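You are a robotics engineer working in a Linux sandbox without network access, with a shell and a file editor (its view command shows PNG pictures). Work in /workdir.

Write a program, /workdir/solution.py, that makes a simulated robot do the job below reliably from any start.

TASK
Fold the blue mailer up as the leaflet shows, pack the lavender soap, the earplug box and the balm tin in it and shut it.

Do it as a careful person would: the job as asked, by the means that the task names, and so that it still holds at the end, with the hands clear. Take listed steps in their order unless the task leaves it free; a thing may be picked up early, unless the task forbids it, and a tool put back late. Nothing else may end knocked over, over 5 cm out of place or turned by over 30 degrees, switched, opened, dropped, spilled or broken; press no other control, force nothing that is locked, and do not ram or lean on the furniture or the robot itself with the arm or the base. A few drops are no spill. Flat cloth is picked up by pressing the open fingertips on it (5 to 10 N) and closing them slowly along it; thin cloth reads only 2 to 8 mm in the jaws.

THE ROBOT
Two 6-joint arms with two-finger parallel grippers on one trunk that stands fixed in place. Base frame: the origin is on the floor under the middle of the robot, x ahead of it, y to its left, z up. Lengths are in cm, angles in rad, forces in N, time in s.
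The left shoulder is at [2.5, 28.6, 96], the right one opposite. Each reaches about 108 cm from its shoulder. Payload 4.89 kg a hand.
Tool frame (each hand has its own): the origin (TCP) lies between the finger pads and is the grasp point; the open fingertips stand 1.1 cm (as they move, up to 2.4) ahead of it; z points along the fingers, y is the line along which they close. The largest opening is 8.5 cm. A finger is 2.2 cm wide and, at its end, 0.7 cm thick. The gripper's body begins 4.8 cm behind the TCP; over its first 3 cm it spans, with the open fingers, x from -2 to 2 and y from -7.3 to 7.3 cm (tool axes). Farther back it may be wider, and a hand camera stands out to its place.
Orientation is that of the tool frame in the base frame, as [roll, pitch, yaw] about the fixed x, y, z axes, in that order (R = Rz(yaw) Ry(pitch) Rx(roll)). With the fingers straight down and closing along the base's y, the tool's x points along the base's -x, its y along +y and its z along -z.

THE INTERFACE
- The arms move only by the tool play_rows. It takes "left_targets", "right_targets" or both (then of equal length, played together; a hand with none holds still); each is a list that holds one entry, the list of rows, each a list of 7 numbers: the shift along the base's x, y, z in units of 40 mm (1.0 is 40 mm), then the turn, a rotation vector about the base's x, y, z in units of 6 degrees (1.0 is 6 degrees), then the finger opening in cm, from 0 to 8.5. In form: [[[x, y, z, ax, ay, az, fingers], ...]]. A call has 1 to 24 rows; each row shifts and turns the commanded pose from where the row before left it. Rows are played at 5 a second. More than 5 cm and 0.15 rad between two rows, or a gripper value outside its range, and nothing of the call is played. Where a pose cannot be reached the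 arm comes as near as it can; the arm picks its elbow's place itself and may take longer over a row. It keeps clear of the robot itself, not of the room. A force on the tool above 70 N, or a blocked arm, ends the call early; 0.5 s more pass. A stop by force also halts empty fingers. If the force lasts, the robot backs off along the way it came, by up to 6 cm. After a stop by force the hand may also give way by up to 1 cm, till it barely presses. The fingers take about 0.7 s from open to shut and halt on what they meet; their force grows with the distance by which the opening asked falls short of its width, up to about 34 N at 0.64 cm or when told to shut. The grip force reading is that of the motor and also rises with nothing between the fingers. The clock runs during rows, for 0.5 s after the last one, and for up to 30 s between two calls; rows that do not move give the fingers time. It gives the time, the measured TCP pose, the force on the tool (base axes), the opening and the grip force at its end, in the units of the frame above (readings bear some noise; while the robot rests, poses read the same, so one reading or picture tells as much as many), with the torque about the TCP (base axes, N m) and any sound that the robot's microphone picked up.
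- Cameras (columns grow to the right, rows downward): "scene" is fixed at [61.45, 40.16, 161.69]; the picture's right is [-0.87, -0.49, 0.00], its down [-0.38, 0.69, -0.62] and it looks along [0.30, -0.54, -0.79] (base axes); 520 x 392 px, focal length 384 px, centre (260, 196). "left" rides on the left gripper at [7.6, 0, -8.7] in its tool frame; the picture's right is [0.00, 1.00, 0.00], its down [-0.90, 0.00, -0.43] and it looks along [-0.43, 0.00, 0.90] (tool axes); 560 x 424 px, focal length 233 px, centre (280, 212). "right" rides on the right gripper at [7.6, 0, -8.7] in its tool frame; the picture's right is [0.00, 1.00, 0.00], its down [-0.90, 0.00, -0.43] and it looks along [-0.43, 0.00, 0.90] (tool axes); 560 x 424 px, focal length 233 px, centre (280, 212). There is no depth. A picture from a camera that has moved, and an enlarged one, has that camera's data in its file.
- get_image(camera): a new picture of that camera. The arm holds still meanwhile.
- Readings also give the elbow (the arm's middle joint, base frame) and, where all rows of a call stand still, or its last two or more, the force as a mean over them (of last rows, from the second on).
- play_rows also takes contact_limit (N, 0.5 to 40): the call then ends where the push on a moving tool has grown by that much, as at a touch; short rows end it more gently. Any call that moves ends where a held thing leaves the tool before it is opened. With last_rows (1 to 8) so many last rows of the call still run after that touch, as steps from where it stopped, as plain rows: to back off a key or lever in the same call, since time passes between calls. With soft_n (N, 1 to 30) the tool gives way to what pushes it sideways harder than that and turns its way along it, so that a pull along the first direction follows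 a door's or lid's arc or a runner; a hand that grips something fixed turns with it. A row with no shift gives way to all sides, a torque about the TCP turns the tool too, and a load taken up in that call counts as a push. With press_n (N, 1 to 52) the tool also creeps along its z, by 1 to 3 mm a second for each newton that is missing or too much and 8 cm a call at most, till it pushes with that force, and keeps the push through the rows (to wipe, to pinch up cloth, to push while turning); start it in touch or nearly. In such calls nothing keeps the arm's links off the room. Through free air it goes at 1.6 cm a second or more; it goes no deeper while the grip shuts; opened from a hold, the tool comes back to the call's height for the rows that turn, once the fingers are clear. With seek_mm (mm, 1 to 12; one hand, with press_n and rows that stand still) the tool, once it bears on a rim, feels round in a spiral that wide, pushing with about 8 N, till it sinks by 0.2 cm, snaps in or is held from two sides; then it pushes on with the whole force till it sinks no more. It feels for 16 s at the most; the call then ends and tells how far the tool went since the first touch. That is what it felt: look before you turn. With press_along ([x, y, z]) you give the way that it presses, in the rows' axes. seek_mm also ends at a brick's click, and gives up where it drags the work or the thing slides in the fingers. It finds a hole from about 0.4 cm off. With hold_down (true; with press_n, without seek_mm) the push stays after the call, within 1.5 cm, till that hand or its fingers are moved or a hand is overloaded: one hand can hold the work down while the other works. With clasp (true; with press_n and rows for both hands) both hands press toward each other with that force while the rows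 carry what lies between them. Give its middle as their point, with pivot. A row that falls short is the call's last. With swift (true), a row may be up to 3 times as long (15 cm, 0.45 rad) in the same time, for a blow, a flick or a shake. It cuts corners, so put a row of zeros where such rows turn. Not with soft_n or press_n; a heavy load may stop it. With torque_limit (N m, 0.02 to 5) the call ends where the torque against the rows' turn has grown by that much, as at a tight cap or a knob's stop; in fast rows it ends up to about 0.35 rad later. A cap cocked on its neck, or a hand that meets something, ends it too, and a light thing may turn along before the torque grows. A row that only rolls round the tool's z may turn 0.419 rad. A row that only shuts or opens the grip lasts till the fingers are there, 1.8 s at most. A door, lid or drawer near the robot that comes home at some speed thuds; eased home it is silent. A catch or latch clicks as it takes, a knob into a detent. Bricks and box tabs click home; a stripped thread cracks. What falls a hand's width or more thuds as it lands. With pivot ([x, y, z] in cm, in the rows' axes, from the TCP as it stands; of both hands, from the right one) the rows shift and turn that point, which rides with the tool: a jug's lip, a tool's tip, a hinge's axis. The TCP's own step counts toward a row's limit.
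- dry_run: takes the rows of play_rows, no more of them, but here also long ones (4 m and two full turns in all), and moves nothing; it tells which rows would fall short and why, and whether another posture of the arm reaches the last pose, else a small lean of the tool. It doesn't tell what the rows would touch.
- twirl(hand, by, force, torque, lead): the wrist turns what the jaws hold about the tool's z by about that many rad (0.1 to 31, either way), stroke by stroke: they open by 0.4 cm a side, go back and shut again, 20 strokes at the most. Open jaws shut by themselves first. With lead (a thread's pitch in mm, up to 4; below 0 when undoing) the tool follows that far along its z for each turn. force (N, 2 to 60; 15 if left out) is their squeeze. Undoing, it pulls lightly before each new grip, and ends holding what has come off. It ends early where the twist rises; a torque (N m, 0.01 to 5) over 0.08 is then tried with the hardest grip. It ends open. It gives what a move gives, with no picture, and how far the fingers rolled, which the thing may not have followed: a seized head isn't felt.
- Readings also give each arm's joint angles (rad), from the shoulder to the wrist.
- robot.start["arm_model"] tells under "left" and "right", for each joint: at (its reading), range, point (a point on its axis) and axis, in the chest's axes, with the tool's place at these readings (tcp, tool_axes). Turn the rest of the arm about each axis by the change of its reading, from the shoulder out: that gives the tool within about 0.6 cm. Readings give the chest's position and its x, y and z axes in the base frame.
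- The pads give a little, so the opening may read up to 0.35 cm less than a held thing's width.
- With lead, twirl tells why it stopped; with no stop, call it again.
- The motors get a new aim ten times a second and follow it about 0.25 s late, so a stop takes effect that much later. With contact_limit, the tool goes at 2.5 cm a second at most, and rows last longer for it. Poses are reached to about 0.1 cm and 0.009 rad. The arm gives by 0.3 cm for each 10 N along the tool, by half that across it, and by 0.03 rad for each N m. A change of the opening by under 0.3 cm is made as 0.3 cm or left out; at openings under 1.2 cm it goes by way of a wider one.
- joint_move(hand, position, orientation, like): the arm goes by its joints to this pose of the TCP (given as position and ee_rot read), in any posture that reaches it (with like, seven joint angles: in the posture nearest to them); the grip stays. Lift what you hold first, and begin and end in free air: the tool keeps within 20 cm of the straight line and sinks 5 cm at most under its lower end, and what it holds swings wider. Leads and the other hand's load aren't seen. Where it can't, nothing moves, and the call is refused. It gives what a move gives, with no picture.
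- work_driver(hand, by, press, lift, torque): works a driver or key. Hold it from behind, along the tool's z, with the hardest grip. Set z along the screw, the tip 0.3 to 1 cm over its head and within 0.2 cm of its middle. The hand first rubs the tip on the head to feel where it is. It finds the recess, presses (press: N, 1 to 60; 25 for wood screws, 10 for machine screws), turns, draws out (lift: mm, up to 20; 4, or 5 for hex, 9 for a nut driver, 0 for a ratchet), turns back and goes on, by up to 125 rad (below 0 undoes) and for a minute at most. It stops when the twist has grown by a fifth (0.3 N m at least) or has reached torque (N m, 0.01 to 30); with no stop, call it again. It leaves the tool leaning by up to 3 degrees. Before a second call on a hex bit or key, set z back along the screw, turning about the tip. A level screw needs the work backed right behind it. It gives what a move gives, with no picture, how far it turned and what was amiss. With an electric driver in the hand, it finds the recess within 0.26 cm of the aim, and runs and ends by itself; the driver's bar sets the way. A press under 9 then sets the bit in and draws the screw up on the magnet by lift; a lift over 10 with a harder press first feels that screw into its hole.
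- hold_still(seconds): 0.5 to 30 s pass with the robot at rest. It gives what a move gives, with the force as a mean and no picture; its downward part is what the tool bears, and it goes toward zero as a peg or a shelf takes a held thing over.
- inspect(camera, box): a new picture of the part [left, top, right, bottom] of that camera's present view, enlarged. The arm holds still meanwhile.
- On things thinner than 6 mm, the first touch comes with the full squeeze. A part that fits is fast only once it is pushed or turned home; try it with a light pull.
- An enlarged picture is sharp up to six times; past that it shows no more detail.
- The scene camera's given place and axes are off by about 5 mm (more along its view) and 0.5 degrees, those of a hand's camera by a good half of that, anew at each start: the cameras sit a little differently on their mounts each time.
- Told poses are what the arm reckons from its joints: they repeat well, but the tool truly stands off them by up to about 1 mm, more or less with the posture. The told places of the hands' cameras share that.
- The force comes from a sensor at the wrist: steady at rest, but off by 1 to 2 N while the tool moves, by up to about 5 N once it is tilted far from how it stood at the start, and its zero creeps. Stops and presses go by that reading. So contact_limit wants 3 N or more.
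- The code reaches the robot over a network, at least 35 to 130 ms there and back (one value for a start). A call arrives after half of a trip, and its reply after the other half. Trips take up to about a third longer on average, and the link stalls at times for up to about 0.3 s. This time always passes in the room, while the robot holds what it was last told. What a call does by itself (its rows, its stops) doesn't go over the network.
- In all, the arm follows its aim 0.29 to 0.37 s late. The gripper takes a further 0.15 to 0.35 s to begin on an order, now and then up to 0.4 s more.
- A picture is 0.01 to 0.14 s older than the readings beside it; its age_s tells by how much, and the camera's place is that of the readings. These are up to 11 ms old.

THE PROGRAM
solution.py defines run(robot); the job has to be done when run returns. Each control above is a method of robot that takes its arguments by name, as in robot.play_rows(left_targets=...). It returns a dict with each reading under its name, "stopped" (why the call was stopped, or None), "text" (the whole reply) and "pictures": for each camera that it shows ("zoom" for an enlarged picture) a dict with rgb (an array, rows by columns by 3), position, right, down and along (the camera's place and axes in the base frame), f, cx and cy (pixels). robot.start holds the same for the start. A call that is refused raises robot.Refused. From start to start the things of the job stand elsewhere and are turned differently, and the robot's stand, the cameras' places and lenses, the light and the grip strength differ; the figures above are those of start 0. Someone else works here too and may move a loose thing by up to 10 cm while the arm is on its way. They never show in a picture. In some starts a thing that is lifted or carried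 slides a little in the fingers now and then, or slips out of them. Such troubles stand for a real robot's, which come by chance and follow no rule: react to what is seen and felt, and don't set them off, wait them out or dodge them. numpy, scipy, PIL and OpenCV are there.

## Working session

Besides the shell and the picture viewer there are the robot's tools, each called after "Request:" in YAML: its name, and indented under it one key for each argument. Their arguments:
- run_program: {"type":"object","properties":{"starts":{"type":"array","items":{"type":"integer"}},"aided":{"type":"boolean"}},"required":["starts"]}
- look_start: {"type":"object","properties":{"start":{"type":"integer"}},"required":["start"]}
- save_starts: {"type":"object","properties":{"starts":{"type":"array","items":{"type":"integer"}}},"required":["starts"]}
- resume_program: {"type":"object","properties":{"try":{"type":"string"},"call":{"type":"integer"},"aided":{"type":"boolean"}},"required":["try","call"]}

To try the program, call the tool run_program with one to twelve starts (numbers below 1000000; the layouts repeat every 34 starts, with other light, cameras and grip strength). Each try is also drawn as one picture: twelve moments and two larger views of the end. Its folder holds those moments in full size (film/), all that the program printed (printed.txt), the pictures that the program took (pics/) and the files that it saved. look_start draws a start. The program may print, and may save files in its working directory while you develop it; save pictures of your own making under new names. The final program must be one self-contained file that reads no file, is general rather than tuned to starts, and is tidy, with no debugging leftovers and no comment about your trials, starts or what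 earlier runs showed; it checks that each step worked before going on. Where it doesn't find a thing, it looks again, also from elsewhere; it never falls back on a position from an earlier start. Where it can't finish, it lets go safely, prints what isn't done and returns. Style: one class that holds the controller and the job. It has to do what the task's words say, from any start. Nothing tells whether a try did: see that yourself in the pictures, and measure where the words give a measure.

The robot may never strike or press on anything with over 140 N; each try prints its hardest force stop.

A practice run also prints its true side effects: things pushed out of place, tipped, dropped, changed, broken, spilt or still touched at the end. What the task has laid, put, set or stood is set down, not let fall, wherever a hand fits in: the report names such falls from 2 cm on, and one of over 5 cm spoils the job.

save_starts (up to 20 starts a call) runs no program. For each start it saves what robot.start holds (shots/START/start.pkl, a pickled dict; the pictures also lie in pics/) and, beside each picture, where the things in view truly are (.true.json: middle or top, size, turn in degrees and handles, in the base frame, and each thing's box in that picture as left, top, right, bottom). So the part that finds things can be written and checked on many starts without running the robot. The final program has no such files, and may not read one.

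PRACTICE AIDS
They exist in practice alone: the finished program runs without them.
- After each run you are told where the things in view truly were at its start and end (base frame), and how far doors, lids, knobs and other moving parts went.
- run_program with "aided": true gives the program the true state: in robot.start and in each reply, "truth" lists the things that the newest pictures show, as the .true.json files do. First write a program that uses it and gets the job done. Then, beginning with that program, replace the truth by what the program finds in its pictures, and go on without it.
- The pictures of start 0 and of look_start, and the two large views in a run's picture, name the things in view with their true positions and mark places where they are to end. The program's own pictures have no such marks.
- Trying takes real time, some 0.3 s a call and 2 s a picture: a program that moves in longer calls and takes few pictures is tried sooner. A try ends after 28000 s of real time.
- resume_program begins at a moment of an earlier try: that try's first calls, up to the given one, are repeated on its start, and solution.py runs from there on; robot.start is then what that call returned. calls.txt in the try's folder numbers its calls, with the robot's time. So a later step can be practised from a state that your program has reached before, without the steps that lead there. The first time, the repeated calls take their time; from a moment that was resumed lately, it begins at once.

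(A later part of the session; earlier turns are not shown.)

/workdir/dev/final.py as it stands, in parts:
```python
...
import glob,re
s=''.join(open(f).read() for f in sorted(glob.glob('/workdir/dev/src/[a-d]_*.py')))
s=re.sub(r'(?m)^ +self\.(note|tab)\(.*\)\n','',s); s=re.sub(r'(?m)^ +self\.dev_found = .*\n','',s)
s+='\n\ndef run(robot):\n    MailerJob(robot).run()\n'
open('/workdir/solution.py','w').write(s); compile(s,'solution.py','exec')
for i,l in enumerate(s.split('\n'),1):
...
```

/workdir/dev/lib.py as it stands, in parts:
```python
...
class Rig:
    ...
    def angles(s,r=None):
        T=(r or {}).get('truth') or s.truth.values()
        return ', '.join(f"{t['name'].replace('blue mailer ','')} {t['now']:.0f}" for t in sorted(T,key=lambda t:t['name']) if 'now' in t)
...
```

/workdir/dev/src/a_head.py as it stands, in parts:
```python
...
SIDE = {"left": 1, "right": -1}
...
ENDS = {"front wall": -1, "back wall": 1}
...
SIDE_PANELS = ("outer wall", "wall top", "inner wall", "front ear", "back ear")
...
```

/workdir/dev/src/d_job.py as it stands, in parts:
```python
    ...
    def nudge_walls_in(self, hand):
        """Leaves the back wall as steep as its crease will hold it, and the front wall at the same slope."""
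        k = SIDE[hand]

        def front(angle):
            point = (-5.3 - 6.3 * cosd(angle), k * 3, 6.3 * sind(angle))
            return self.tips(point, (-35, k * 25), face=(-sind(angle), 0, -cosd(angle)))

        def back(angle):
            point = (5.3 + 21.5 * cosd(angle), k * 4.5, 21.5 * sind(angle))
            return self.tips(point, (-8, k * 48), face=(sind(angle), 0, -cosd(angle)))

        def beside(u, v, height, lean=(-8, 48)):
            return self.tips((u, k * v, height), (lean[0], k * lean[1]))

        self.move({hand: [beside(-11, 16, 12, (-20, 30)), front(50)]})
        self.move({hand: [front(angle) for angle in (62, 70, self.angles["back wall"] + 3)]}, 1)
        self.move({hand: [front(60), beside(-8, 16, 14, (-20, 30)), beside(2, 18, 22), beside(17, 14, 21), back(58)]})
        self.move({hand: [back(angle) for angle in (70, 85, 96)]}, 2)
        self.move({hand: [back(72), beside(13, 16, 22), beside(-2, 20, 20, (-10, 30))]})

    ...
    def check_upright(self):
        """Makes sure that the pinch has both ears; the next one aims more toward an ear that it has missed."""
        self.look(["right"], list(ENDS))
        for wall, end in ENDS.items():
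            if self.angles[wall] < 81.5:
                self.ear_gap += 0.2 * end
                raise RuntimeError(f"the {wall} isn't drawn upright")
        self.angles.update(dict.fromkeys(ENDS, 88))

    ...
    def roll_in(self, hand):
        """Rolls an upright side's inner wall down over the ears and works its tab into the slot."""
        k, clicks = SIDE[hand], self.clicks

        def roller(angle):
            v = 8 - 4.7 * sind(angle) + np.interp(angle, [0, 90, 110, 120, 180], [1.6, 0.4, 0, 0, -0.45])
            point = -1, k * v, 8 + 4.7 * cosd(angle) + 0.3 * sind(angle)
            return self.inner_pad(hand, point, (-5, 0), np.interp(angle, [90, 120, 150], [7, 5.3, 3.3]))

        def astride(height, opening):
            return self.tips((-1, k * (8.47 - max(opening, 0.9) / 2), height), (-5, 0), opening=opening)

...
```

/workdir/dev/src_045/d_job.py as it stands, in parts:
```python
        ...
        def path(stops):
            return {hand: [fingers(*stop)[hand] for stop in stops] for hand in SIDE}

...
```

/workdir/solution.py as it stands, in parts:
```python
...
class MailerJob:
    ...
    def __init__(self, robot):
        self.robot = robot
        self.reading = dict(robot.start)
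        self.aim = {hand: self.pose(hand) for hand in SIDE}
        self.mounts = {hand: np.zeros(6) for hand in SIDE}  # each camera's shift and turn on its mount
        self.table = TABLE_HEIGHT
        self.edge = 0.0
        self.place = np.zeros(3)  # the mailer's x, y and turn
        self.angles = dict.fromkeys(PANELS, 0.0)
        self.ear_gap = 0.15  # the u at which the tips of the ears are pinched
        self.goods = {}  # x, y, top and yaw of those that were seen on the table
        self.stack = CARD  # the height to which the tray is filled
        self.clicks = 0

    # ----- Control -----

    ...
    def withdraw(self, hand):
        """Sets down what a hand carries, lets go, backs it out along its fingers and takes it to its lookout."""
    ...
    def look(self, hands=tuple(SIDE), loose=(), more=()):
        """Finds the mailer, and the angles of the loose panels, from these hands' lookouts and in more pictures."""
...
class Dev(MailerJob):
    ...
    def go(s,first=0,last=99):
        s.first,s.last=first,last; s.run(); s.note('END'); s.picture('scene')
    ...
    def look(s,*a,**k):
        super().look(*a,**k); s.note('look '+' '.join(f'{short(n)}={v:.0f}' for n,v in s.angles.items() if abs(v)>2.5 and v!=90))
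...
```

Request:
run_program:
  starts: [239,240,243,244]
  aided: true

```text
start 239: the program ran to its end; ended at 849 s after 405 calls; force stops 0; side effects: none; picture: runs/050_start239/film.png
truly, at the start (base frame, cm): blue mailer middle [71.5, -6.0, 74.1], turned -98.0 degrees; lavender soap middle [77.3, 30.8, 75.8], turned 96.0 degrees; blue mailer inside top [71.9, -6.1, 74.3], turned -98.0 degrees; earplug box middle [68.6, 29.8, 75.7], turned 96.0 degrees; balm tin middle [87.3, -30.5, 75.7], turned -105.0 degrees; blue mailer right inner wall middle [68.6, -26.3, 74.1], turned to 0.0 degrees (shut 90.0, open 0.0); blue mailer right wall top middle [69.2, -22.2, 74.1], turned to 0.0 degrees (shut 90.0, open 0.0); blue mailer right outer wall middle [69.8, -18.1, 74.1], turned to -0.0 degrees (shut 90.0, open 0.0); blue mailer right front ear middle [61.3, -14.9, 74.1], turned to -0.0 degrees (shut 90.0, open 0.0); blue mailer right back ear middle [78.8, -17.5, 74.1], turned to -0.0 degrees (shut 90.0, open 0.0); small cork mat middle [87.3, -30.5, 74.4], turned -15.0 degrees; blue mailer right lid wing middle [87.6, -18.5, 74.1], turned to 0.0 degrees (shut 90.0, open 0.0); long cork mat middle [73.2, 30.3, 74.4], turned -174.0 degrees; blue mailer front wall middle [62.7, -4.7, 74.1], turned to 0.0 degrees (shut 90.0, open 0.0); blue mailer back wall middle [80.5, -7.3, 74.1], turned to -0.0 degrees (shut 90.0, open 0.0); blue mailer left inner wall middle [74.5, 14.2, 74.2], turned to -0.0 degrees (shut 90.0, open 0.0)
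truly, at the end (base frame, cm): blue mailer left wall top middle [65.1, 3.6, 81.8], turned to 92.0 degrees (shut 90.0, open 0.0); blue mailer right wall top middle [64.6, -12.5, 81.9], turned to 90.0 degrees (shut 90.0, open 0.0); long cork mat middle [73.2, 30.3, 74.4], turned -174.0 degrees; blue mailer left outer wall middle [65.1, 3.9, 78.0], turned to 89.7 degrees (shut 90.0, open 0.0); blue mailer right outer wall middle [64.6, -12.8, 78.0], turned to 89.7 degrees (shut 90.0, open 0.0); blue mailer left lid wing middle [65.3, 2.6, 78.9], turned to 91.7 degrees (shut 90.0, open 0.0); blue mailer right lid wing middle [64.9, -11.6, 78.9], turned to 91.8 degrees (shut 90.0, open 0.0); blue mailer left inner wall middle [65.1, 3.2, 78.1], turned to 87.5 degrees (shut 90.0, open 0.0); blue mailer right inner wall middle [64.7, -12.1, 78.1], turned to 89.4 degrees (shut 90.0, open 0.0); blue mailer lid middle [64.9, -4.5, 81.7], turned to 90.5 degrees (shut 90.0, open 0.0); small cork mat middle [87.3, -30.5, 74.4], turned -15.0 degrees; blue mailer tuck flap middle [60.0, -4.3, 78.1], turned to 89.2 degrees (shut 90.0, open 0.0); blue mailer front wall middle [59.7, -4.3, 78.0], turned to 89.3 degrees (shut 90.0, open 0.0); blue mailer back wall middle [70.0, -4.6, 78.0], turned to 91.0 degrees (shut 90.0, open 0.0)
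truly, parts that move: blue mailer right inner wall turns from 90 (shut) to 0 (open) degrees: 0 at the start, 0 to 109.9 on the way, 89.4 at the end; blue mailer right wall top turns from 90 (shut) to 0 (open) degrees: 0 at the start, 0 to 95.2 on the way, 90 at the end; blue mailer right outer wall turns from 90 (shut) to 0 (open) degrees: -0 at the start, -0 to 90.3 on the way, 89.7 at the end; blue mailer right front ear turns from 90 (shut) to 0 (open) degrees: -0 at the start, -1.1 to 172 on the way, 89.5 at the end; blue mailer right back ear turns from 90 (shut) to 0 (open) degrees: -0 at the start, -2.6 to 168.2 on the way, 89.5 at the end; blue mailer right lid wing turns from 90 (shut) to 0 (open) degrees: 0 at the start, 0 to 161.2 on the way, 91.8 at the end; blue mailer front wall turns from 90 (shut) to 0 (open) degrees: 0 at the start, -6.7 to 135 on the way, 89.3 at the end; blue mailer back wall turns from 90 (shut) to 0 (open) degrees: -0 at the start, -0.9 to 135.9 on the way, 91 at the end
Couldn't raise the back wall: the mailer has been moved.
Couldn't fold the left ears: the mailer has been moved.
Couldn't pack the earplug box: the mailer isn't seen as it should be.
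The mailer is folded, packed and shut.

start 240: the program ran to its end; ended at 663 s after 287 calls; force stops 0; side effects: none; picture: runs/050_start240/film.png
truly, at the start (base frame, cm): blue mailer middle [72.2, -11.5, 74.1], turned -84.0 degrees; lavender soap middle [85.2, 29.3, 75.8], turned 154.0 degrees; blue mailer inside top [72.6, -11.4, 74.3], turned -84.0 degrees; earplug box middle [81.3, 21.4, 75.7], turned 154.0 degrees; balm tin middle [70.8, -44.2, 75.7], turned 177.0 degrees; small cork mat middle [70.8, -44.2, 74.4], turned -93.0 degrees; blue mailer right inner wall middle [74.4, -31.8, 74.1], turned to 0.0 degrees (shut 90.0, open 0.0); blue mailer right wall top middle [74.0, -27.8, 74.1], turned to 0.0 degrees (shut 90.0, open 0.0); blue mailer right front ear middle [64.5, -22.6, 74.1], turned to -0.0 degrees (shut 90.0, open 0.0); blue mailer left inner wall middle [70.0, 8.9, 74.2], turned to -0.0 degrees (shut 90.0, open 0.0); blue mailer right outer wall middle [73.5, -23.6, 74.1], turned to -0.0 degrees (shut 90.0, open 0.0); blue mailer left wall top middle [70.4, 4.8, 74.2], turned to 0.0 degrees (shut 90.0, open 0.0); long cork mat middle [83.3, 25.5, 74.4], turned -116.0 degrees; blue mailer left outer wall middle [70.9, 0.7, 74.2], turned to 0.0 degrees (shut 90.0, open 0.0); blue mailer left front ear middle [62.3, -2.2, 74.1], turned to -0.0 degrees (shut 90.0, open 0.0); blue mailer front wall middle [63.3, -12.4, 74.1], turned to 0.0 degrees (shut 90.0, open 0.0)
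truly, at the end (base frame, cm): blue mailer middle [60.3, -3.9, 74.1], turned -91.0 degrees; lavender soap middle [85.2, 29.3, 75.8], turned 154.0 degrees; blue mailer inside top [60.7, -3.9, 74.3], turned -91.0 degrees; earplug box middle [81.3, 21.4, 75.7], turned 154.0 degrees; balm tin middle [70.8, -44.2, 75.7], turned 177.0 degrees; blue mailer right lid wing middle [65.1, -14.0, 86.7], turned to 0.0 degrees (shut 90.0, open 0.0); blue mailer left lid wing middle [65.3, 6.1, 86.7], turned to 0.0 degrees (shut 90.0, open 0.0); blue mailer left inner wall middle [60.6, 16.6, 74.3], turned to 0.3 degrees (shut 90.0, open 0.0); blue mailer right wall top middle [60.3, -11.9, 81.9], turned to 87.9 degrees (shut 90.0, open 0.0); blue mailer left wall top middle [60.5, 12.5, 74.2], turned to 0.4 degrees (shut 90.0, open 0.0); blue mailer tuck flap middle [64.9, -4.0, 95.3], turned to 0.9 degrees (shut 90.0, open 0.0); blue mailer right outer wall middle [60.3, -12.3, 78.0], turned to 89.7 degrees (shut 90.0, open 0.0); blue mailer left front ear middle [57.6, 4.1, 77.8], turned to 90.1 degrees (shut 90.0, open 0.0); blue mailer right inner wall middle [60.3, -11.6, 78.1], turned to 91.5 degrees (shut 90.0, open 0.0); blue mailer left outer wall middle [60.5, 8.3, 74.2], turned to 0.4 degrees (shut 90.0, open 0.0); blue mailer left back ear middle [63.2, 4.0, 77.8], turned to 90.1 degrees (shut 90.0, open 0.0)
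truly, parts that move: blue mailer right inner wall turns from 90 (shut) to 0 (open) degrees: 0 at the start, 0 to 110.4 on the way, 91.5 at the end; blue mailer right wall top turns from 90 (shut) to 0 (open) degrees: 0 at the start, 0 to 87.9 on the way, 87.9 at the end; blue mailer right front ear turns from 90 (shut) to 0 (open) degrees: -0 at the start, -0.4 to 167.5 on the way, 89.5 at the end; blue mailer left inner wall turns from 90 (shut) to 0 (open) degrees: -0 at the start, -0 to 0.4 on the way, 0.3 at the end; blue mailer right outer wall turns from 90 (shut) to 0 (open) degrees: -0 at the start, -0 to 90.1 on the way, 89.7 at the end; blue mailer left wall top turns from 90 (shut) to 0 (open) degrees: 0 at the start, 0 to 0.7 on the way, 0.4 at the end; blue mailer left outer wall turns from 90 (shut) to 0 (open) degrees: 0 at the start, -1.5 to 0.4 on the way, 0.4 at the end; blue mailer left front ear turns from 90 (shut) to 0 (open) degrees: -0 at the start, -0.4 to 168.7 on the way, 90.1 at the end
Couldn't raise the back wall: the mailer has been moved.
Couldn't fold the left ears: the mailer has been moved.
Couldn't lock the right side: the right tab doesn't click.
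Couldn't lock the right side: the right tab doesn't click.
Couldn't lock the right side: the right tab doesn't click.
Not done: lock the right side, lock the left side, pack the lavender soap, pack the earplug box, pack the balm tin, crease the flap, crease the left wing, crease the right wing, shut the lid.

start 243: the program ran to its end; ended at 801 s after 401 calls; force stops 0; side effects: none; picture: runs/050_start243/film.png
truly, at the start (base frame, cm): blue mailer middle [72.2, -3.7, 74.1], turned -68.0 degrees; lavender soap middle [75.3, 27.6, 75.8], turned 26.0 degrees; blue mailer inside top [72.6, -3.5, 74.3], turned -68.0 degrees; earplug box middle [71.5, 35.5, 75.7], turned 26.0 degrees; balm tin middle [80.3, -38.3, 75.7], turned 48.0 degrees; long cork mat middle [73.4, 31.4, 74.4], turned 116.0 degrees; blue mailer left inner wall middle [64.5, 15.3, 74.2], turned to -0.0 degrees (shut 90.0, open 0.0); blue mailer right front ear middle [67.9, -16.6, 74.1], turned to -0.0 degrees (shut 90.0, open 0.0); blue mailer left wall top middle [66.0, 11.5, 74.2], turned to 0.0 degrees (shut 90.0, open 0.0); blue mailer front wall middle [63.9, -7.1, 74.1], turned to 0.0 degrees (shut 90.0, open 0.0); blue mailer left outer wall middle [67.6, 7.6, 74.2], turned to 0.0 degrees (shut 90.0, open 0.0); blue mailer left back ear middle [76.5, 9.2, 74.1], turned to 0.0 degrees (shut 90.0, open 0.0); blue mailer left front ear middle [60.1, 2.5, 74.1], turned to -0.0 degrees (shut 90.0, open 0.0); blue mailer left lid wing middle [84.8, 12.3, 74.1], turned to 0.0 degrees (shut 90.0, open 0.0); blue mailer right outer wall middle [76.8, -15.0, 74.1], turned to -0.0 degrees (shut 90.0, open 0.0); blue mailer right wall top middle [78.4, -18.9, 74.1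], turned to 0.0 degrees (shut 90.0, open 0.0)
truly, at the end (base frame, cm): blue mailer right wall top middle [64.8, -12.3, 81.8], turned to 92.2 degrees (shut 90.0, open 0.0); blue mailer left wall top middle [65.0, 3.8, 81.8], turned to 90.8 degrees (shut 90.0, open 0.0); long cork mat middle [73.5, 31.3, 74.4], turned 116.0 degrees; blue mailer right outer wall middle [64.8, -12.6, 78.0], turned to 89.7 degrees (shut 90.0, open 0.0); blue mailer left outer wall middle [65.0, 4.1, 78.0], turned to 89.7 degrees (shut 90.0, open 0.0); blue mailer right lid wing middle [65.0, -11.4, 78.9], turned to 90.3 degrees (shut 90.0, open 0.0); blue mailer left lid wing middle [65.2, 2.9, 78.9], turned to 91.4 degrees (shut 90.0, open 0.0); blue mailer right inner wall middle [64.8, -11.9, 78.1], turned to 87.3 degrees (shut 90.0, open 0.0); blue mailer left inner wall middle [65.0, 3.4, 78.1], turned to 88.6 degrees (shut 90.0, open 0.0); small cork mat middle [80.3, -38.3, 74.4], turned 138.0 degrees; blue mailer lid middle [64.9, -4.2, 81.7], turned to 90.2 degrees (shut 90.0, open 0.0); blue mailer front wall middle [59.7, -4.2, 78.0], turned to 89.4 degrees (shut 90.0, open 0.0); blue mailer back wall middle [70.0, -4.3, 78.0], turned to 90.9 degrees (shut 90.0, open 0.0)
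truly, parts that move: blue mailer left inner wall turns from 90 (shut) to 0 (open) degrees: -0 at the start, -0 to 108.4 on the way, 88.6 at the end; blue mailer right front ear turns from 90 (shut) to 0 (open) degrees: -0 at the start, -0.2 to 172 on the way, 89.5 at the end; blue mailer left wall top turns from 90 (shut) to 0 (open) degrees: 0 at the start, 0 to 98.2 on the way, 90.8 at the end; blue mailer front wall turns from 90 (shut) to 0 (open) degrees: 0 at the start, -6.8 to 134.2 on the way, 89.4 at the end; blue mailer left outer wall turns from 90 (shut) to 0 (open) degrees: 0 at the start, 0 to 90.3 on the way, 89.7 at the end; blue mailer left back ear turns from 90 (shut) to 0 (open) degrees: 0 at the start, -1.4 to 166.1 on the way, 89.5 at the end; blue mailer left front ear turns from 90 (shut) to 0 (open) degrees: -0 at the start, -0.1 to 166.2 on the way, 89.5 at the end; blue mailer left lid wing turns from 90 (shut) to 0 (open) degrees: 0 at the start, 0 to 160.6 on the way, 91.4 at the end
Couldn't raise the back wall: the mailer has been moved.
Couldn't raise the front wall: the mailer has been moved.
Couldn't crease the flap: the mailer has been moved.
The mailer is folded, packed and shut.

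start 244: the program ran to its end; ended at 835 s after 402 calls; force stops 0; side effects: none; picture: runs/050_start244/film.png
truly, at the start (base frame, cm): blue mailer middle [74.3, 1.9, 74.1], turned -124.0 degrees; lavender soap middle [77.1, 29.4, 75.8], turned 84.0 degrees; blue mailer inside top [74.6, 1.7, 74.3], turned -124.0 degrees; earplug box middle [68.4, 30.3, 75.7], turned 84.0 degrees; balm tin middle [69.8, -40.1, 75.7], turned -35.0 degrees; blue mailer right inner wall middle [62.9, -15.0, 74.1], turned to 0.0 degrees (shut 90.0, open 0.0); blue mailer right wall top middle [65.1, -11.7, 74.1], turned to 0.0 degrees (shut 90.0, open 0.0); long cork mat middle [73.0, 29.9, 74.4], turned 174.0 degrees; blue mailer right outer wall middle [67.5, -8.2, 74.1], turned to -0.0 degrees (shut 90.0, open 0.0); blue mailer right back ear middle [75.9, -11.5, 74.1], turned to -0.0 degrees (shut 90.0, open 0.0); blue mailer right front ear middle [61.2, -1.6, 74.1], turned to -0.0 degrees (shut 90.0, open 0.0); blue mailer left front ear middle [72.7, 15.4, 74.1], turned to -0.0 degrees (shut 90.0, open 0.0); blue mailer right lid wing middle [83.4, -16.3, 74.1], turned to 0.0 degrees (shut 90.0, open 0.0); blue mailer back wall middle [81.8, -3.1, 74.1], turned to -0.0 degrees (shut 90.0, open 0.0); small cork mat middle [69.8, -40.1, 74.4], turned 55.0 degrees; blue mailer front wall middle [66.9, 6.9, 74.1], turned to 0.0 degrees (shut 90.0, open 0.0)
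truly, at the end (base frame, cm): blue mailer right wall top middle [65.2, -11.8, 81.8], turned to 92.6 degrees (shut 90.0, open 0.0); blue mailer left wall top middle [65.0, 4.2, 81.8], turned to 91.9 degrees (shut 90.0, open 0.0); small cork mat middle [69.8, -40.1, 74.4], turned 55.0 degrees; long cork mat middle [72.1, 30.4, 74.4], turned 172.0 degrees; blue mailer right outer wall middle [65.2, -12.2, 78.0], turned to 89.7 degrees (shut 90.0, open 0.0); blue mailer left outer wall middle [65.0, 4.5, 78.0], turned to 89.7 degrees (shut 90.0, open 0.0); blue mailer right lid wing middle [65.4, -11.0, 78.9], turned to 90.7 degrees (shut 90.0, open 0.0); blue mailer left lid wing middle [65.3, 3.3, 78.9], turned to 91.0 degrees (shut 90.0, open 0.0); blue mailer right inner wall middle [65.2, -11.5, 78.1], turned to 86.8 degrees (shut 90.0, open 0.0); blue mailer left inner wall middle [65.0, 3.8, 78.1], turned to 87.6 degrees (shut 90.0, open 0.0); blue mailer lid middle [65.1, -3.8, 81.7], turned to 90.6 degrees (shut 90.0, open 0.0); blue mailer front wall middle [59.9, -3.9, 78.0], turned to 89.4 degrees (shut 90.0, open 0.0); blue mailer back wall middle [70.2, -3.8, 78.0], turned to 90.9 degrees (shut 90.0, open 0.0)
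truly, parts that move: blue mailer right inner wall turns from 90 (shut) to 0 (open) degrees: 0 at the start, 0 to 104.6 on the way, 86.8 at the end; blue mailer right wall top turns from 90 (shut) to 0 (open) degrees: 0 at the start, 0 to 93.7 on the way, 92.6 at the end; blue mailer right outer wall turns from 90 (shut) to 0 (open) degrees: -0 at the start, -0 to 90.3 on the way, 89.7 at the end; blue mailer right back ear turns from 90 (shut) to 0 (open) degrees: -0 at the start, -2.6 to 170.7 on the way, 89.5 at the end; blue mailer right front ear turns from 90 (shut) to 0 (open) degrees: -0 at the start, -0 to 172 on the way, 89.5 at the end; blue mailer left front ear turns from 90 (shut) to 0 (open) degrees: -0 at the start, -0 to 166.7 on the way, 89.6 at the end; blue mailer right lid wing turns from 90 (shut) to 0 (open) degrees: 0 at the start, 0 to 159.6 on the way, 90.7 at the end; blue mailer back wall turns from 90 (shut) to 0 (open) degrees: -0 at the start, -0.8 to 135.9 on the way, 90.9 at the end
Couldn't raise the back wall: the mailer has been moved.
Couldn't fold the left ears: the mailer has been moved.
Couldn't pack the earplug box: the mailer isn't seen as it should be.
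The mailer is folded, packed and shut.
```

```bash
cd /workdir; sed -n '/== fold_left_ears/,$p' runs/050_start240/log.txt | grep -v share | cut -c1-175 | head -75
```

```text
== fold_left_ears  #73
#75 t=136 confirm 3/96 | FW=78 BW=69 | d 6.3 -4.5 -7 | L 1 1 0 w0.00 R 0 0 0 w8.51
#75 t=136 TROUBLE the mailer has been moved | FW=78 BW=69 | d 6.3 -4.5 -7 | L 1 1 0 w0.00 R 0 0 0 w8.51
#81 t=144 look FW=78 BW=68 L=3 | FW=78 BW=69 | d 0.2 0.0 0 | L 1 1 0 w0.00 R 0 -1 -0 w0.00
#84 t=148 confirm 210/213 | FW=78 BW=69 | d 0.2 0.0 0 | L -0 2 -0 w0.00 R -0 -1 0 w0.00
#86 t=151 held | FW=78 BW=69 | d 0.2 0.0 0 | L -2 2 8 w0.00 R -1 -0 8 w0.00
#91 t=159 look FW=78 BW=68 L=3 | FW=78 BW=69 | d 0.1 -0.0 -0 | L 0 0 -0 w0.00 R 1 -1 -1 w0.00
#93 t=163 confirm 89/89 | FW=77 BW=67 | d 0.1 -0.0 -0 | L 0 0 -0 w0.00 R 0 0 0 w8.48
#95 t=166 held | FW=77 BW=67 | d 0.1 -0.0 -0 | L 0 1 0 w0.00 R -5 -2 24 w8.58
#97 t=175 ear over | FW=69 BW=67 LFE=168 | d 0.1 -0.0 -0 | L 2 2 -0 w0.00 R -5 -2 25 w8.58
#101 t=189 ear over | FW=69 BW=64 LFE=98 LBE=165 | d 0.1 -0.0 -0 | L -1 3 -0 w0.00 R -4 -1 24 w8.58
#110 t=218 round ears | FW=70 BW=75 LFE=98 LBE=96 | d 0.1 -0.0 -0 | L -0 0 0 w4.00 R -4 -1 24 w8.58
#113 t=224 drawn down | FW=81 BW=88 LFE=90 LBE=90 | d 0.1 -0.0 -0 | L -7 2 22 w0.29 R -2 -1 22 w8.58
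#116 t=230 look FW=82 BW=88 L=3 LFE=91 LBE=91 | FW=82 BW=88 LFE=89 LBE=89 | d -0.0 -0.0 0 | L -6 3 22 w0.29 R 1 -1 -0 w0.00
== fold_right_ears  #116
#118 t=239 ear over | FW=82 BW=88 LFE=89 LBE=89 RFE=168 | d 0.1 -0.1 0 | L -3 1 22 w0.29 R 2 -2 -0 w0.00
#122 t=252 ear over | FW=82 BW=88 LFE=89 LBE=88 RFE=96 RBE=172 | d -0.0 -0.1 -1 | L -2 0 21 w0.32 R -1 -3 -1 w0.00
#126 t=263 look FW=88 BW=88 L=3 LFE=91 LBE=91 RFE=100 RBE=100 | FW=81 BW=88 LFE=89 LBE=89 RFE=96 RBE=99 | d 0.1 0.2 -0 | L -2 1 25 w0.32 R 1 -1 -1 w0.00
== lock_right_side  #126
#128 t=272 side up | FW=81 BW=88 LFE=89 LBE=89 RFE=96 RBE=99 ROW=87 | d 0.3 0.2 2 | L -2 1 23 w0.29 R 1 -3 -1 w0.00
#131 t=279 look FW=88 BW=88 L=3 LFE=91 LBE=91 RFE=99 RBE=99 ROW=39 | FW=81 BW=88 LFE=89 LBE=89 RFE=96 RBE=99 ROW=87 | d 0.1 0.1 1 | L -2 1 24 w0.29 R 1 -2 -1 w0.00
#134 t=289 stood up | FW=81 BW=88 LFE=89 LBE=89 RFE=96 RBE=99 ROW=86 RWT=4 RIW=3 | d 0.0 0.1 -0 | L -1 0 22 w0.29 R -0 0 -0 w7.01
#135 t=290 eased | FW=81 BW=88 LFE=89 LBE=89 RFE=96 RBE=99 ROW=87 RWT=4 RIW=3 | d 0.2 -0.0 1 | L -0 1 0 w0.29 R 0 0 -0 w7.01
#136 t=296 rolled | FW=81 BW=88 LFE=89 LBE=89 RFE=93 RBE=95 ROW=90 RWT=84 RIW=65 | d 0.3 -0.0 1 | L 0 -1 0 w0.32 R -0 2 2 w3.33
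#138 pinched OW 90.0 WT 69.7 IW 110.4 tab v7.75 z0.31 FW 80.9 BW 87.7 | -0 2 5 w0.93 g25 | other 1 -0 0 w0.29 g33 | d 0.31 -0.02 0.5
#139 seated OW 90.0 WT 69.3 IW 109.8 tab v7.62 z0.31 FW 80.8 BW 87.6 | -1 -1 15 w1.44 g0 | other 0 1 0 w0.29 g33 | d 0.31 -0.02 0.5
#140 squeezed OW 90.0 WT 70.1 IW 110.0 tab v7.75 z0.30 FW 80.7 BW 87.5 | -1 2 16 w0.96 g26 | other 1 -0 0 w0.29 g33 | d 0.31 -0.02 0.5
#142 pinched OW 89.9 WT 72.4 IW 107.7 tab v7.74 z0.28 FW 80.7 BW 87.4 | 1 2 3 w0.93 g28 | other 0 -2 -0 w0.32 g33 | d 0.21 -0.02 -0.5
#143 seated OW 90.0 WT 77.5 IW 101.8 tab v7.62 z0.23 FW 80.7 BW 87.4 | -3 -1 13 w1.41 g0 | other 0 1 0 w0.32 g33 | d 0.21 -0.02 0.5
#144 squeezed OW 89.8 WT 77.6 IW 102.6 tab v7.74 z0.23 FW 80.7 BW 87.4 | 0 2 11 w0.96 g26 | other 0 0 1 w0.32 g33 | d 0.21 -0.02 0.5
#146 pinched OW 89.8 WT 75.9 IW 104.4 tab v7.76 z0.25 FW 80.7 BW 87.4 | 1 3 0 w0.96 g27 | other -0 -2 0 w0.32 g33 | d 0.21 -0.12 -0.5
#147 seated OW 89.8 WT 77.5 IW 101.9 tab v7.63 z0.23 FW 80.7 BW 87.3 | -2 -0 10 w1.44 g0 | other 0 1 0 w0.32 g33 | d 0.21 -0.02 -0.5
#148 squeezed OW 89.8 WT 77.4 IW 102.9 tab v7.76 z0.23 FW 80.7 BW 87.3 | 1 2 11 w0.96 g26 | other -1 0 0 w0.32 g33 | d 0.21 -0.02 0.5
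#150 pinched OW 89.8 WT 75.9 IW 104.4 tab v7.76 z0.25 FW 80.7 BW 87.3 | 1 3 -0 w0.93 g28 | other -0 -2 0 w0.32 g33 | d 0.31 -0.02 0.5
#151 seated OW 89.7 WT 77.1 IW 102.2 tab v7.62 z0.24 FW 80.7 BW 87.3 | -2 -1 9 w1.41 g0 | other 0 1 0 w0.32 g33 | d 0.21 0.08 0.5
#152 squeezed OW 89.8 WT 77.4 IW 102.9 tab v7.76 z0.23 FW 80.7 BW 87.3 | -1 2 9 w0.96 g26 | other 0 0 -0 w0.32 g33 | d 0.31 -0.02 0.5
#154 pinched OW 89.8 WT 76.1 IW 104.2 tab v7.76 z0.25 FW 80.7 BW 87.3 | -0 3 0 w0.93 g27 | other 0 -3 0 w0.32 g33 | d 0.31 -0.12 0.5
#155 seated OW 89.7 WT 77.2 IW 102.2 tab v7.63 z0.24 FW 80.6 BW 87.2 | -1 -1 10 w1.41 g0 | other 0 1 0 w0.29 g33 | d 0.31 0.08 0.5
#156 squeezed OW 89.8 WT 77.3 IW 102.9 tab v7.74 z0.23 FW 80.7 BW 87.2 | -2 2 10 w0.96 g26 | other 0 -0 -0 w0.29 g33 | d 0.31 -0.02 0.5
#158 pinched OW 89.8 WT 75.7 IW 104.5 tab v7.75 z0.25 FW 80.6 BW 87.2 | -1 2 -0 w0.93 g28 | other 2 -1 -0 w0.29 g33 | d 0.31 -0.02 0.5
#159 seated OW 89.8 WT 77.2 IW 102.2 tab v7.63 z0.24 FW 80.6 BW 87.2 | -3 -2 9 w1.44 g0 | other 0 1 0 w0.29 g32 | d 0.31 0.08 0.5
#160 squeezed OW 89.8 WT 77.3 IW 103.0 tab v7.76 z0.23 FW 80.7 BW 87.2 | -3 2 12 w0.96 g27 | other 1 -0 0 w0.29 g33 | d 0.31 -0.02 0.5
#162 pinched OW 89.8 WT 76.0 IW 104.3 tab v7.76 z0.25 FW 80.7 BW 87.2 | 0 3 -0 w0.93 g28 | other 0 -3 0 w0.29 g33 | d 0.31 -0.12 0.5
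#163 seated OW 89.7 WT 77.3 IW 102.0 tab v7.62 z0.24 FW 80.6 BW 87.2 | -2 -0 10 w1.41 g0 | other 0 1 0 w0.29 g33 | d 0.31 0.08 0.5
#164 squeezed OW 89.8 WT 77.6 IW 102.7 tab v7.76 z0.23 FW 80.7 BW 87.2 | -3 2 9 w0.99 g27 | other 1 -0 -0 w0.29 g33 | d 0.31 -0.02 0.5
#166 pinched OW 89.8 WT 76.0 IW 104.3 tab v7.76 z0.25 FW 80.7 BW 87.2 | -1 1 0 w0.93 g28 | other 2 -1 0 w0.29 g33 | d 0.31 -0.02 0.5
#167 seated OW 89.7 WT 77.4 IW 102.0 tab v7.63 z0.23 FW 80.6 BW 87.2 | -2 -1 10 w1.44 g0 | other 1 0 -0 w0.29 g33 | d 0.31 0.08 0.5
#168 squeezed OW 89.8 WT 77.8 IW 102.4 tab v7.74 z0.23 FW 80.7 BW 87.2 | -4 1 12 w0.96 g26 | other 1 -0 0 w0.29 g33 | d 0.31 -0.02 0.5
#169 t=378 TROUBLE the right tab doesn't click | FW=81 BW=87 LFE=89 LBE=89 RFE=90 RBE=90 ROW=90 RWT=76 RIW=103 | d 0.3 -0.0 1 | L 0 0 -0 w0.29 R -1 0 2 w1.57
   #173 None heard: click
#178 t=395 look FW=102 BW=86 L=3 LFE=91 LBE=91 ROW=89 RWT=81 RIW=101 | FW=88 BW=88 LFE=89 LBE=89 RFE=90 RBE=90 ROW=90 RWT=82 RIW=98 | d 0.2 -0.1 -0 | L 0 0 0 w0.00 R 0 -2 -1 w
#180 t=405 round ears | FW=88 BW=88 LFE=89 LBE=89 RFE=90 RBE=90 ROW=90 RWT=82 RIW=98 | d 0.2 -0.1 -0 | L -0 0 0 w4.00 R 0 -2 -0 w0.00
#183 t=411 drawn down | FW=91 BW=91 LFE=91 LBE=91 RFE=90 RBE=90 ROW=90 RWT=82 RIW=98 | d 0.2 0.0 -0 | L -7 2 34 w0.32 R 0 -1 -0 w0.00
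#185 t=412 look FW=98 BW=90 L=3 LFE=91 LBE=91 ROW=89 RWT=81 RIW=101 | FW=91 BW=91 LFE=91 LBE=91 RFE=90 RBE=90 ROW=90 RWT=82 RIW=98 | d 0.2 0.0 0 | L -6 2 34 w0.32 R 0 -2 -0 w0
#188 t=423 stood up | FW=91 BW=91 LFE=91 LBE=91 RFE=90 RBE=90 ROW=90 RWT=82 RIW=98 | d 0.2 0.0 0 | L -6 2 34 w0.32 R -0 0 0 w7.04
#189 t=424 eased | FW=91 BW=91 LFE=90 LBE=90 RFE=90 RBE=90 ROW=90 RWT=82 RIW=98 | d 0.2 0.0 0 | L 0 -1 9 w0.29 R -0 0 0 w7.04
#190 t=431 rolled | FW=91 BW=91 LFE=90 LBE=90 RFE=90 RBE=90 ROW=90 RWT=82 RIW=98 | d 0.2 0.0 0 | L 0 -0 8 w0.29 R -0 0 0 w3.36
#192 pinched OW 89.8 WT 81.8 IW 98.5 tab v7.75 z0.19 FW 91.0 BW 91.0 | 0 3 0 w0.93 g27 | other -0 0 8 w0.29 g33 | d 0.15 0.03 0.3
#193 seated OW 89.8 WT 81.8 IW 97.6 tab v7.62 z0.19 FW 91.0 BW 91.0 | -3 -1 10 w1.44 g0 | other 0 0 8 w0.29 g32 | d 0.15 0.03 0.3
#194 squeezed OW 89.7 WT 82.0 IW 98.3 tab v7.75 z0.19 FW 91.0 BW 91.0 | -1 4 10 w0.93 g28 | other -1 -1 8 w0.29 g33 | d 0.15 0.03 0.3
#196 pinched OW 89.7 WT 82.0 IW 98.4 tab v7.76 z0.19 FW 91.0 BW 91.0 | 0 3 0 w0.93 g28 | other 0 -2 8 w0.32 g33 | d 0.15 -0.07 0.3
#197 seated OW 89.8 WT 82.7 IW 96.7 tab v7.62 z0.18 FW 91.0 BW 91.0 | -3 -2 10 w1.44 g0 | other 0 -1 7 w0.32 g33 | d 0.15 -0.07 -0.7
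#198 squeezed OW 89.7 WT 83.8 IW 96.6 tab v7.76 z0.17 FW 91.0 BW 91.0 | -2 3 9 w0.93 g27 | other 0 -2 9 w0.32 g33 | d 0.15 -0.07 -0.7
#200 pinched OW 89.7 WT 83.5 IW 96.9 tab v7.76 z0.17 FW 91.0 BW 91.0 | 0 3 0 w0.96 g27 | other -0 -2 9 w0.32 g33 | d 0.15 -0.07 -0.7
#201 seated OW 89.7 WT 83.4 IW 96.0 tab v7.62 z0.17 FW 91.0 BW 91.0 | -2 -1 10 w1.44 g0 | other -0 -1 9 w0.32 g33 | d 0.05 -0.07 -0.7
#202 squeezed OW 89.7 WT 83.7 IW 96.6 tab v7.74 z0.17 FW 91.0 BW 91.0 | 0 3 9 w0.93 g28 | other 1 -2 7 w0.32 g33 | d 0.15 -0.07 0.3
#204 pinched OW 89.7 WT 83.4 IW 97.0 tab v7.76 z0.17 FW 91.0 BW 91.0 | 1 3 0 w0.96 g27 | other -2 -1 9 w0.32 g32 | d 0.05 0.03 -0.7
#205 seated OW 89.7 WT 83.4 IW 96.1 tab v7.64 z0.17 FW 91.0 BW 91.0 | -2 -1 10 w1.44 g0 | other -1 -1 7 w0.32 g33 | d 0.05 0.03 -0.7
#206 squeezed OW 89.7 WT 83.8 IW 96.6 tab v7.76 z0.17 FW 91.0 BW 91.0 | -2 3 9 w0.93 g27 | other -1 -0 9 w0.32 g32 | d 0.05 0.03 -0.7
#208 pinched OW 89.7 WT 83.7 IW 96.7 tab v7.76 z0.17 FW 91.0 BW 91.0 | 1 4 0 w0.96 g27 | other -1 -1 9 w0.32 g33 | d 0.05 -0.07 -0.7
#209 seated OW 89.7 WT 83.7 IW 95.7 tab v7.62 z0.17 FW 91.0 BW 91.0 | -3 -2 10 w1.44 g0 | other -0 -1 7 w0.32 g33 | d 0.05 -0.07 -0.7
#210 squeezed OW 89.7 WT 84.1 IW 96.3 tab v7.76 z0.16 FW 91.0 BW 91.0 | -3 2 9 w0.93 g27 | other -2 -1 8 w0.32 g33 | d 0.05 -0.07 0.3
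#212 pinched OW 89.7 WT 83.8 IW 96.5 tab v7.74 z0.17 FW 91.0 BW 91.0 | 0 4 0 w0.96 g28 | other -0 -1 8 w0.32 g33 | d 0.05 -0.07 -0.7
#213 seated OW 89.7 WT 83.8 IW 95.6 tab v7.62 z0.17 FW 91.0 BW 91.0 | -2 -1 9 w1.44 g0 | other -0 -1 7 w0.32 g33 | d 0.05 0.03 -0.7
#214 squeezed OW 89.7 WT 83.9 IW 96.5 tab v7.76 z0.17 FW 91.0 BW 91.0 | -1 3 10 w0.93 g27 | other -0 -1 8 w0.32 g33 | d 0.05 0.03 -0.7
```

```bash
cd /workdir; for d in runs/04[259]_* runs/050_*; do echo "$(basename $d | cut -c1-3,10-) $(grep -h -m1 'look BW' $d/log.txt | sed 's/.*look //; s/|.*//') | $(grep -h -m1 'round ears' $d/log.txt | cut -d'|' -f2) | $(grep -h -m1 'drawn down' $d/log.txt | cut -d'|' -f2,4) | $(grep -h -A2 -m1 'drawn down' $d/log.txt | grep look | sed 's/.*look //; s/LFE.*//') | $(grep -h -m1 'eased' $d/log.txt | cut -d'|' -f2 | cut -c1-13) n=$(grep -c pinched $d/log.txt)"; done | cut -c1-200
```

```text
0420 BW=73 L=3  |  FW=74 BW=75 LFE=97 LBE=96  |  FW=86 BW=88 LFE=93 LBE=93 | L -8 2 16 w0.31 R -4 -1 24 w8.57 | FW=88 BW=88 L=3  |  FW=86 BW=87  n=2
04225 BW=74 L=3  |  FW=74 BW=76 LFE=98 LBE=92  |  FW=76 BW=77 LFE=91 LBE=90 | L -11 1 39 w0.31 R -1 0 19 w8.56 | FW=88 BW=88 L=3  |  FW=86 BW=89  n=2
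0423 BW=73  |  FW=76 BW=75 LFE=95 LBE=96  |  FW=90 BW=88 LFE=91 LBE=91 | L -6 2 17 w0.32 R -4 -0 26 w8.61 | FW=88 BW=88  |  FW=90 BW=88  n=2
04245 BW=73 L=3  |  FW=74 BW=75 LFE=94 LBE=94  |  FW=89 BW=89 LFE=89 LBE=89 | L -1 2 14 w0.32 R -1 0 21 w8.57 | FW=88 BW=88 L=3  |  FW=90 BW=89  n=1
04263 BW=73 L=3  |  FW=74 BW=75 LFE=98 LBE=94  |  FW=88 BW=89 LFE=90 LBE=90 | L -5 0 15 w0.28 R -3 0 26 w8.56 | FW=88 BW=88 L=3  |  FW=88 BW=89  n=2
0429 BW=74 L=3  |  FW=76 BW=76 LFE=96 LBE=95  |  FW=90 BW=89 LFE=89 LBE=89 | L -2 1 17 w0.33 R -4 -1 26 w8.55 | FW=88 BW=88 L=3  |  FW=90 BW=89  n=2
045212 BW=73  |  FW=74 BW=75 LFE=98 LBE=95  |  FW=89 BW=89 LFE=92 LBE=92 | L -2 2 14 w0.33 R -1 -2 23 w8.55 | FW=95 BW=87  |  FW=89 BW=88  n=2
045216 BW=74 L=3  |  FW=73 BW=76 LFE=99 LBE=92  |  FW=84 BW=83 LFE=92 LBE=95 | L -6 -2 21 w0.32 R -4 -1 29 w8.61 | BW=82 L=3  |  FW=92 BW=88  n=2
045217 BW=74 L=3  |  FW=74 BW=76 LFE=97 LBE=95  |  FW=85 BW=88 LFE=89 LBE=89 | L -8 0 22 w0.28 R -4 -1 26 w8.61 | BW=87 L=3  |  FW=84 BW=87  n=2
045218 BW=74 L=3  |  FW=75 BW=76 LFE=98 LBE=94  |  FW=91 BW=90 LFE=89 LBE=89 | L -11 4 22 w0.32 R -4 -1 24 w8.61 | FW=95 BW=89 L=3  |  FW=91 BW=90  n=2
045220 BW=72 L=3  |  FW=74 BW=75 LFE=96 LBE=94  |  FW=90 BW=90 LFE=89 LBE=88 | L -3 2 17 w0.33 R -4 -2 28 w8.55 | FW=95 BW=88 L=3  |  FW=90 BW=90  n=2
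045221 BW=73 L=3  |  FW=78 BW=76 LFE=96 LBE=98  |  FW=92 BW=89 LFE=89 LBE=89 | L -5 2 17 w0.32 R -1 -0 20 w8.56 | FW=100 BW=89 L=3  |  FW=91 BW=89  n=2
049222 BW=73 L=3  |  FW=74 BW=75 LFE=96 LBE=95  |  FW=88 BW=89 LFE=89 LBE=89 | L -9 2 20 w0.27 R -3 -0 22 w8.55 | FW=95 BW=86 L=3  |  FW=88 BW=89  n=2
049223 BW=73 L=3  |  FW=75 BW=75 LFE=96 LBE=95  |  FW=88 BW=88 LFE=89 LBE=89 | L -10 2 22 w0.32 R -3 -1 24 w8.57 | FW=100 BW=85 L=3  |  FW=88 BW=88  n=2
049226 BW=73 L=3  |  FW=74 BW=75 LFE=97 LBE=95  |  FW=86 BW=88 LFE=92 LBE=92 | L -8 2 20 w0.33 R -3 -1 23 w8.55 | BW=86 L=3  |  FW=86 BW=87  n=2
049228 BW=72 L=3  |  FW=74 BW=75 LFE=95 LBE=96  |  FW=87 BW=89 LFE=89 LBE=89 | L -7 1 18 w0.32 R -2 -1 25 w8.57 | BW=87 L=3  |  FW=87 BW=89  n=2
049230 BW=73 L=3  |  FW=75 BW=76 LFE=96 LBE=95  |  FW=89 BW=89 LFE=89 LBE=89 | L -5 2 18 w0.32 R -3 -1 25 w8.57 | FW=100 BW=88 L=3  |  FW=90 BW=89  n=2
049231 BW=74  |  FW=77 BW=75 LFE=96 LBE=96  |  FW=90 BW=88 LFE=89 LBE=89 | L -6 3 18 w0.33 R -5 -2 28 w8.61 | FW=100 BW=86  |  FW=89 BW=88  n=2
050239 BW=74  |  FW=73 BW=76 LFE=96 LBE=98  |  FW=85 BW=88 LFE=88 LBE=88 | L -6 1 23 w0.32 R -4 -1 26 w8.61 | FW=88 BW=88  |  FW=85 BW=88  n=2
050240 BW=73 L=3  |  FW=70 BW=75 LFE=98 LBE=96  |  FW=81 BW=88 LFE=90 LBE=90 | L -7 2 22 w0.29 R -2 -1 22 w8.58 | FW=82 BW=88 L=3  |  FW=81 BW=88  n=24
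050243 BW=72 L=3  |  FW=74 BW=75 LFE=96 LBE=96  |  FW=87 BW=88 LFE=90 LBE=90 | L -8 2 21 w0.27 R -4 -1 24 w8.60 | FW=95 BW=84 L=3  |  FW=86 BW=87  n=2
050244 BW=74 L=3  |  FW=71 BW=76 LFE=97 LBE=97  |  FW=83 BW=88 LFE=90 LBE=90 | L -6 1 21 w0.27 R -3 -2 25 w8.55 | FW=84 BW=88 L=3  |  FW=83 BW=89  n=2
```

```bash
cd /workdir; cat > dev/edit.py <<'E'
def edit(p,pairs):
    p='/workdir/dev/src/'+p; s=open(p).read()
    for a,b in pairs:
        assert s.count(a)==1,(p,a,s.count(a)); s=s.replace(a,b)
    open(p,'w').write(s)
E
python3 - <<'E'
import sys; sys.path.insert(0,'/workdir/dev')
from edit import edit
edit('a_head.py',[('''        self.clicks = 0
''','''        self.clicks = 0
        self.clicks_before = {}  # how many had been heard when each side was first rolled in
''')])
edit('d_job.py',[
('''        k, clicks = SIDE[hand], self.clicks
''','''        k, clicks = SIDE[hand], self.clicks_before.setdefault(hand, self.clicks)
'''),
('''(62, 70, self.angles["back wall"] + 3)]''','''(62, 70, 78)]'''),
('''"""Leaves the back wall as steep as its crease will hold it, and the front wall at the same slope."""''','''"""Leaves the front and the back wall as steep as their creases will hold them."""'''),
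('''        for wall, end in ENDS.items():
            if self.angles[wall] < 81.5:
                self.ear_gap += 0.2 * end
''','''        for wall, least in (("front wall", 84.5), ("back wall", 81.5)):
            if self.angles[wall] < least:
                self.ear_gap += 0.2 * ENDS[wall]
'''),
])
E
ls runs/050_start240/shot1[23]*; dev/res.sh 050_start240 131 5; python3 - <<'E'
s=open('/workdir/solution.py').read()
s=s.replace("    s.look(); s.go(5,99)","""    s.angles.update(dict(zip(['right '+n for n in SIDE_PANELS],(90,80,100,90,90)))); s.clicks_before={'right':0}
    s.withdraw('right'); s.withdraw('left'); s.look(loose=list(ENDS)+['right '+n for n in SIDE_PANELS[:3]]); s.go(5,99)""")
open('/workdir/solution.py','w').write(s)
E
tail -8 solution.py | cut -c1-200
```

```text
runs/050_start240/shot126.pkl
runs/050_start240/shot131.pkl
            finally: s.note('  push')
def run(robot):
    s=Dev(robot)
    s.place=vec(*[59.8951, -3.9757, -1.8065]); s.edge=56.8683818579412; s.angles={'base': 0.0, 'front wall': 88.0, 'back wall': 88.0, 'lid': 2.8, 'flap': 0.0, 'left front ear': 91.0, 'left back ear': 
    s.mounts={h:vec(*m) for h,m in {'left': [-0.0313, -0.0181, -0.1885, -0.0699, -0.0076, -0.071], 'right': [0.1206, -0.0335, -0.4743, 0.1068, -0.0223, -0.134]}.items()}
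    s.goods={h:vec(*m) for h,m in {'lavender soap': [85.2405, 29.3685, -26.4532], 'earplug box': [81.2819, 21.4764, -25.7745], 'balm tin': [70.7278, -44.1672, 45.8874]}.items()}
    s.angles.update(dict(zip(['right '+n for n in SIDE_PANELS],(90,80,100,90,90)))); s.clicks_before={'right':0}
    s.withdraw('right'); s.withdraw('left'); s.look(loose=list(ENDS)+['right '+n for n in SIDE_PANELS[:3]]); s.go(5,99)Traceback (most recent call last):
  File "<stdin>", line 3, in <module>
  File "/workdir/dev/edit.py", line 4, in edit
    assert s.count(a)==1,(p,a,s.count(a)); s=s.replace(a,b)
           ^^^^^^^^^^^^^
AssertionError: ('/workdir/dev/src/a_head.py', '        self.clicks = 0\n', 0)
```

Request:
resume_program:
  try: "050_start240"
  call: 169
  aided: true

```text
start 240: the program ran to its end; ended at 818 s after 209 calls; force stops 0; side effects: none; picture: runs/051_start240/film.png
truly, at the start (base frame, cm): blue mailer middle [72.2, -11.5, 74.1], turned -84.0 degrees; lavender soap middle [85.2, 29.3, 75.8], turned 154.0 degrees; blue mailer inside top [72.6, -11.4, 74.3], turned -84.0 degrees; earplug box middle [81.3, 21.4, 75.7], turned 154.0 degrees; balm tin middle [70.8, -44.2, 75.7], turned 177.0 degrees; small cork mat middle [70.8, -44.2, 74.4], turned -93.0 degrees; blue mailer right inner wall middle [74.4, -31.8, 74.1], turned to 0.0 degrees (shut 90.0, open 0.0); blue mailer right wall top middle [74.0, -27.8, 74.1], turned to 0.0 degrees (shut 90.0, open 0.0); blue mailer right front ear middle [64.5, -22.6, 74.1], turned to -0.0 degrees (shut 90.0, open 0.0); blue mailer left inner wall middle [70.0, 8.9, 74.2], turned to -0.0 degrees (shut 90.0, open 0.0); blue mailer right outer wall middle [73.5, -23.6, 74.1], turned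 to -0.0 degrees (shut 90.0, open 0.0); blue mailer left wall top middle [70.4, 4.8, 74.2], turned to 0.0 degrees (shut 90.0, open 0.0); long cork mat middle [83.3, 25.5, 74.4], turned -116.0 degrees; blue mailer left outer wall middle [70.9, 0.7, 74.2], turned to 0.0 degrees (shut 90.0, open 0.0); blue mailer left front ear middle [62.3, -2.2, 74.1], turned to -0.0 degrees (shut 90.0, open 0.0); blue mailer front wall middle [63.3, -12.4, 74.1], turned to 0.0 degrees (shut 90.0, open 0.0)
truly, at the end (base frame, cm): blue mailer right wall top middle [64.9, -12.3, 81.9], turned to 89.3 degrees (shut 90.0, open 0.0); blue mailer left wall top middle [64.9, 3.7, 81.8], turned to 91.5 degrees (shut 90.0, open 0.0); small cork mat middle [70.8, -44.2, 74.4], turned -93.0 degrees; blue mailer right outer wall middle [64.9, -12.6, 78.0], turned to 89.7 degrees (shut 90.0, open 0.0); blue mailer left outer wall middle [64.9, 4.1, 78.0], turned to 89.7 degrees (shut 90.0, open 0.0); blue mailer right lid wing middle [65.1, -11.5, 79.0], turned to 90.3 degrees (shut 90.0, open 0.0); blue mailer left lid wing middle [65.1, 2.9, 79.0], turned to 91.0 degrees (shut 90.0, open 0.0); blue mailer left inner wall middle [64.9, 3.3, 78.1], turned to 87.9 degrees (shut 90.0, open 0.0); long cork mat middle [83.3, 25.5, 74.4], turned -116.0 degrees; blue mailer lid middle [64.9, -4.3, 81.8], turned to 89.4 degrees (shut 90.0, open 0.0); blue mailer front wall middle [59.7, -4.3, 78.0], turned to 89.6 degrees (shut 90.0, open 0.0); blue mailer back wall middle [70.0, -4.3, 78.0], turned to 90.7 degrees (shut 90.0, open 0.0)
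truly, parts that move: blue mailer right inner wall turns from 90 (shut) to 0 (open) degrees: 0 at the start, 0 to 110.4 on the way, 90.2 at the end; blue mailer right wall top turns from 90 (shut) to 0 (open) degrees: 0 at the start, 0 to 90.3 on the way, 89.3 at the end; blue mailer right front ear turns from 90 (shut) to 0 (open) degrees: -0 at the start, -0.4 to 167.5 on the way, 89.5 at the end; blue mailer left inner wall turns from 90 (shut) to 0 (open) degrees: -0 at the start, -0 to 110.1 on the way, 87.9 at the end; blue mailer right outer wall turns from 90 (shut) to 0 (open) degrees: -0 at the start, -0 to 90.2 on the way, 89.7 at the end; blue mailer left wall top turns from 90 (shut) to 0 (open) degrees: 0 at the start, 0 to 98.8 on the way, 91.5 at the end; blue mailer left outer wall turns from 90 (shut) to 0 (open) degrees: 0 at the start, -1.5 to 90.3 on the way, 89.7 at the end; blue mailer left front ear turns from 90 (shut) to 0 (open) degrees: -0 at the start, -0.4 to 168.7 on the way, 89.5 at the end
The mailer is folded, packed and shut.
```

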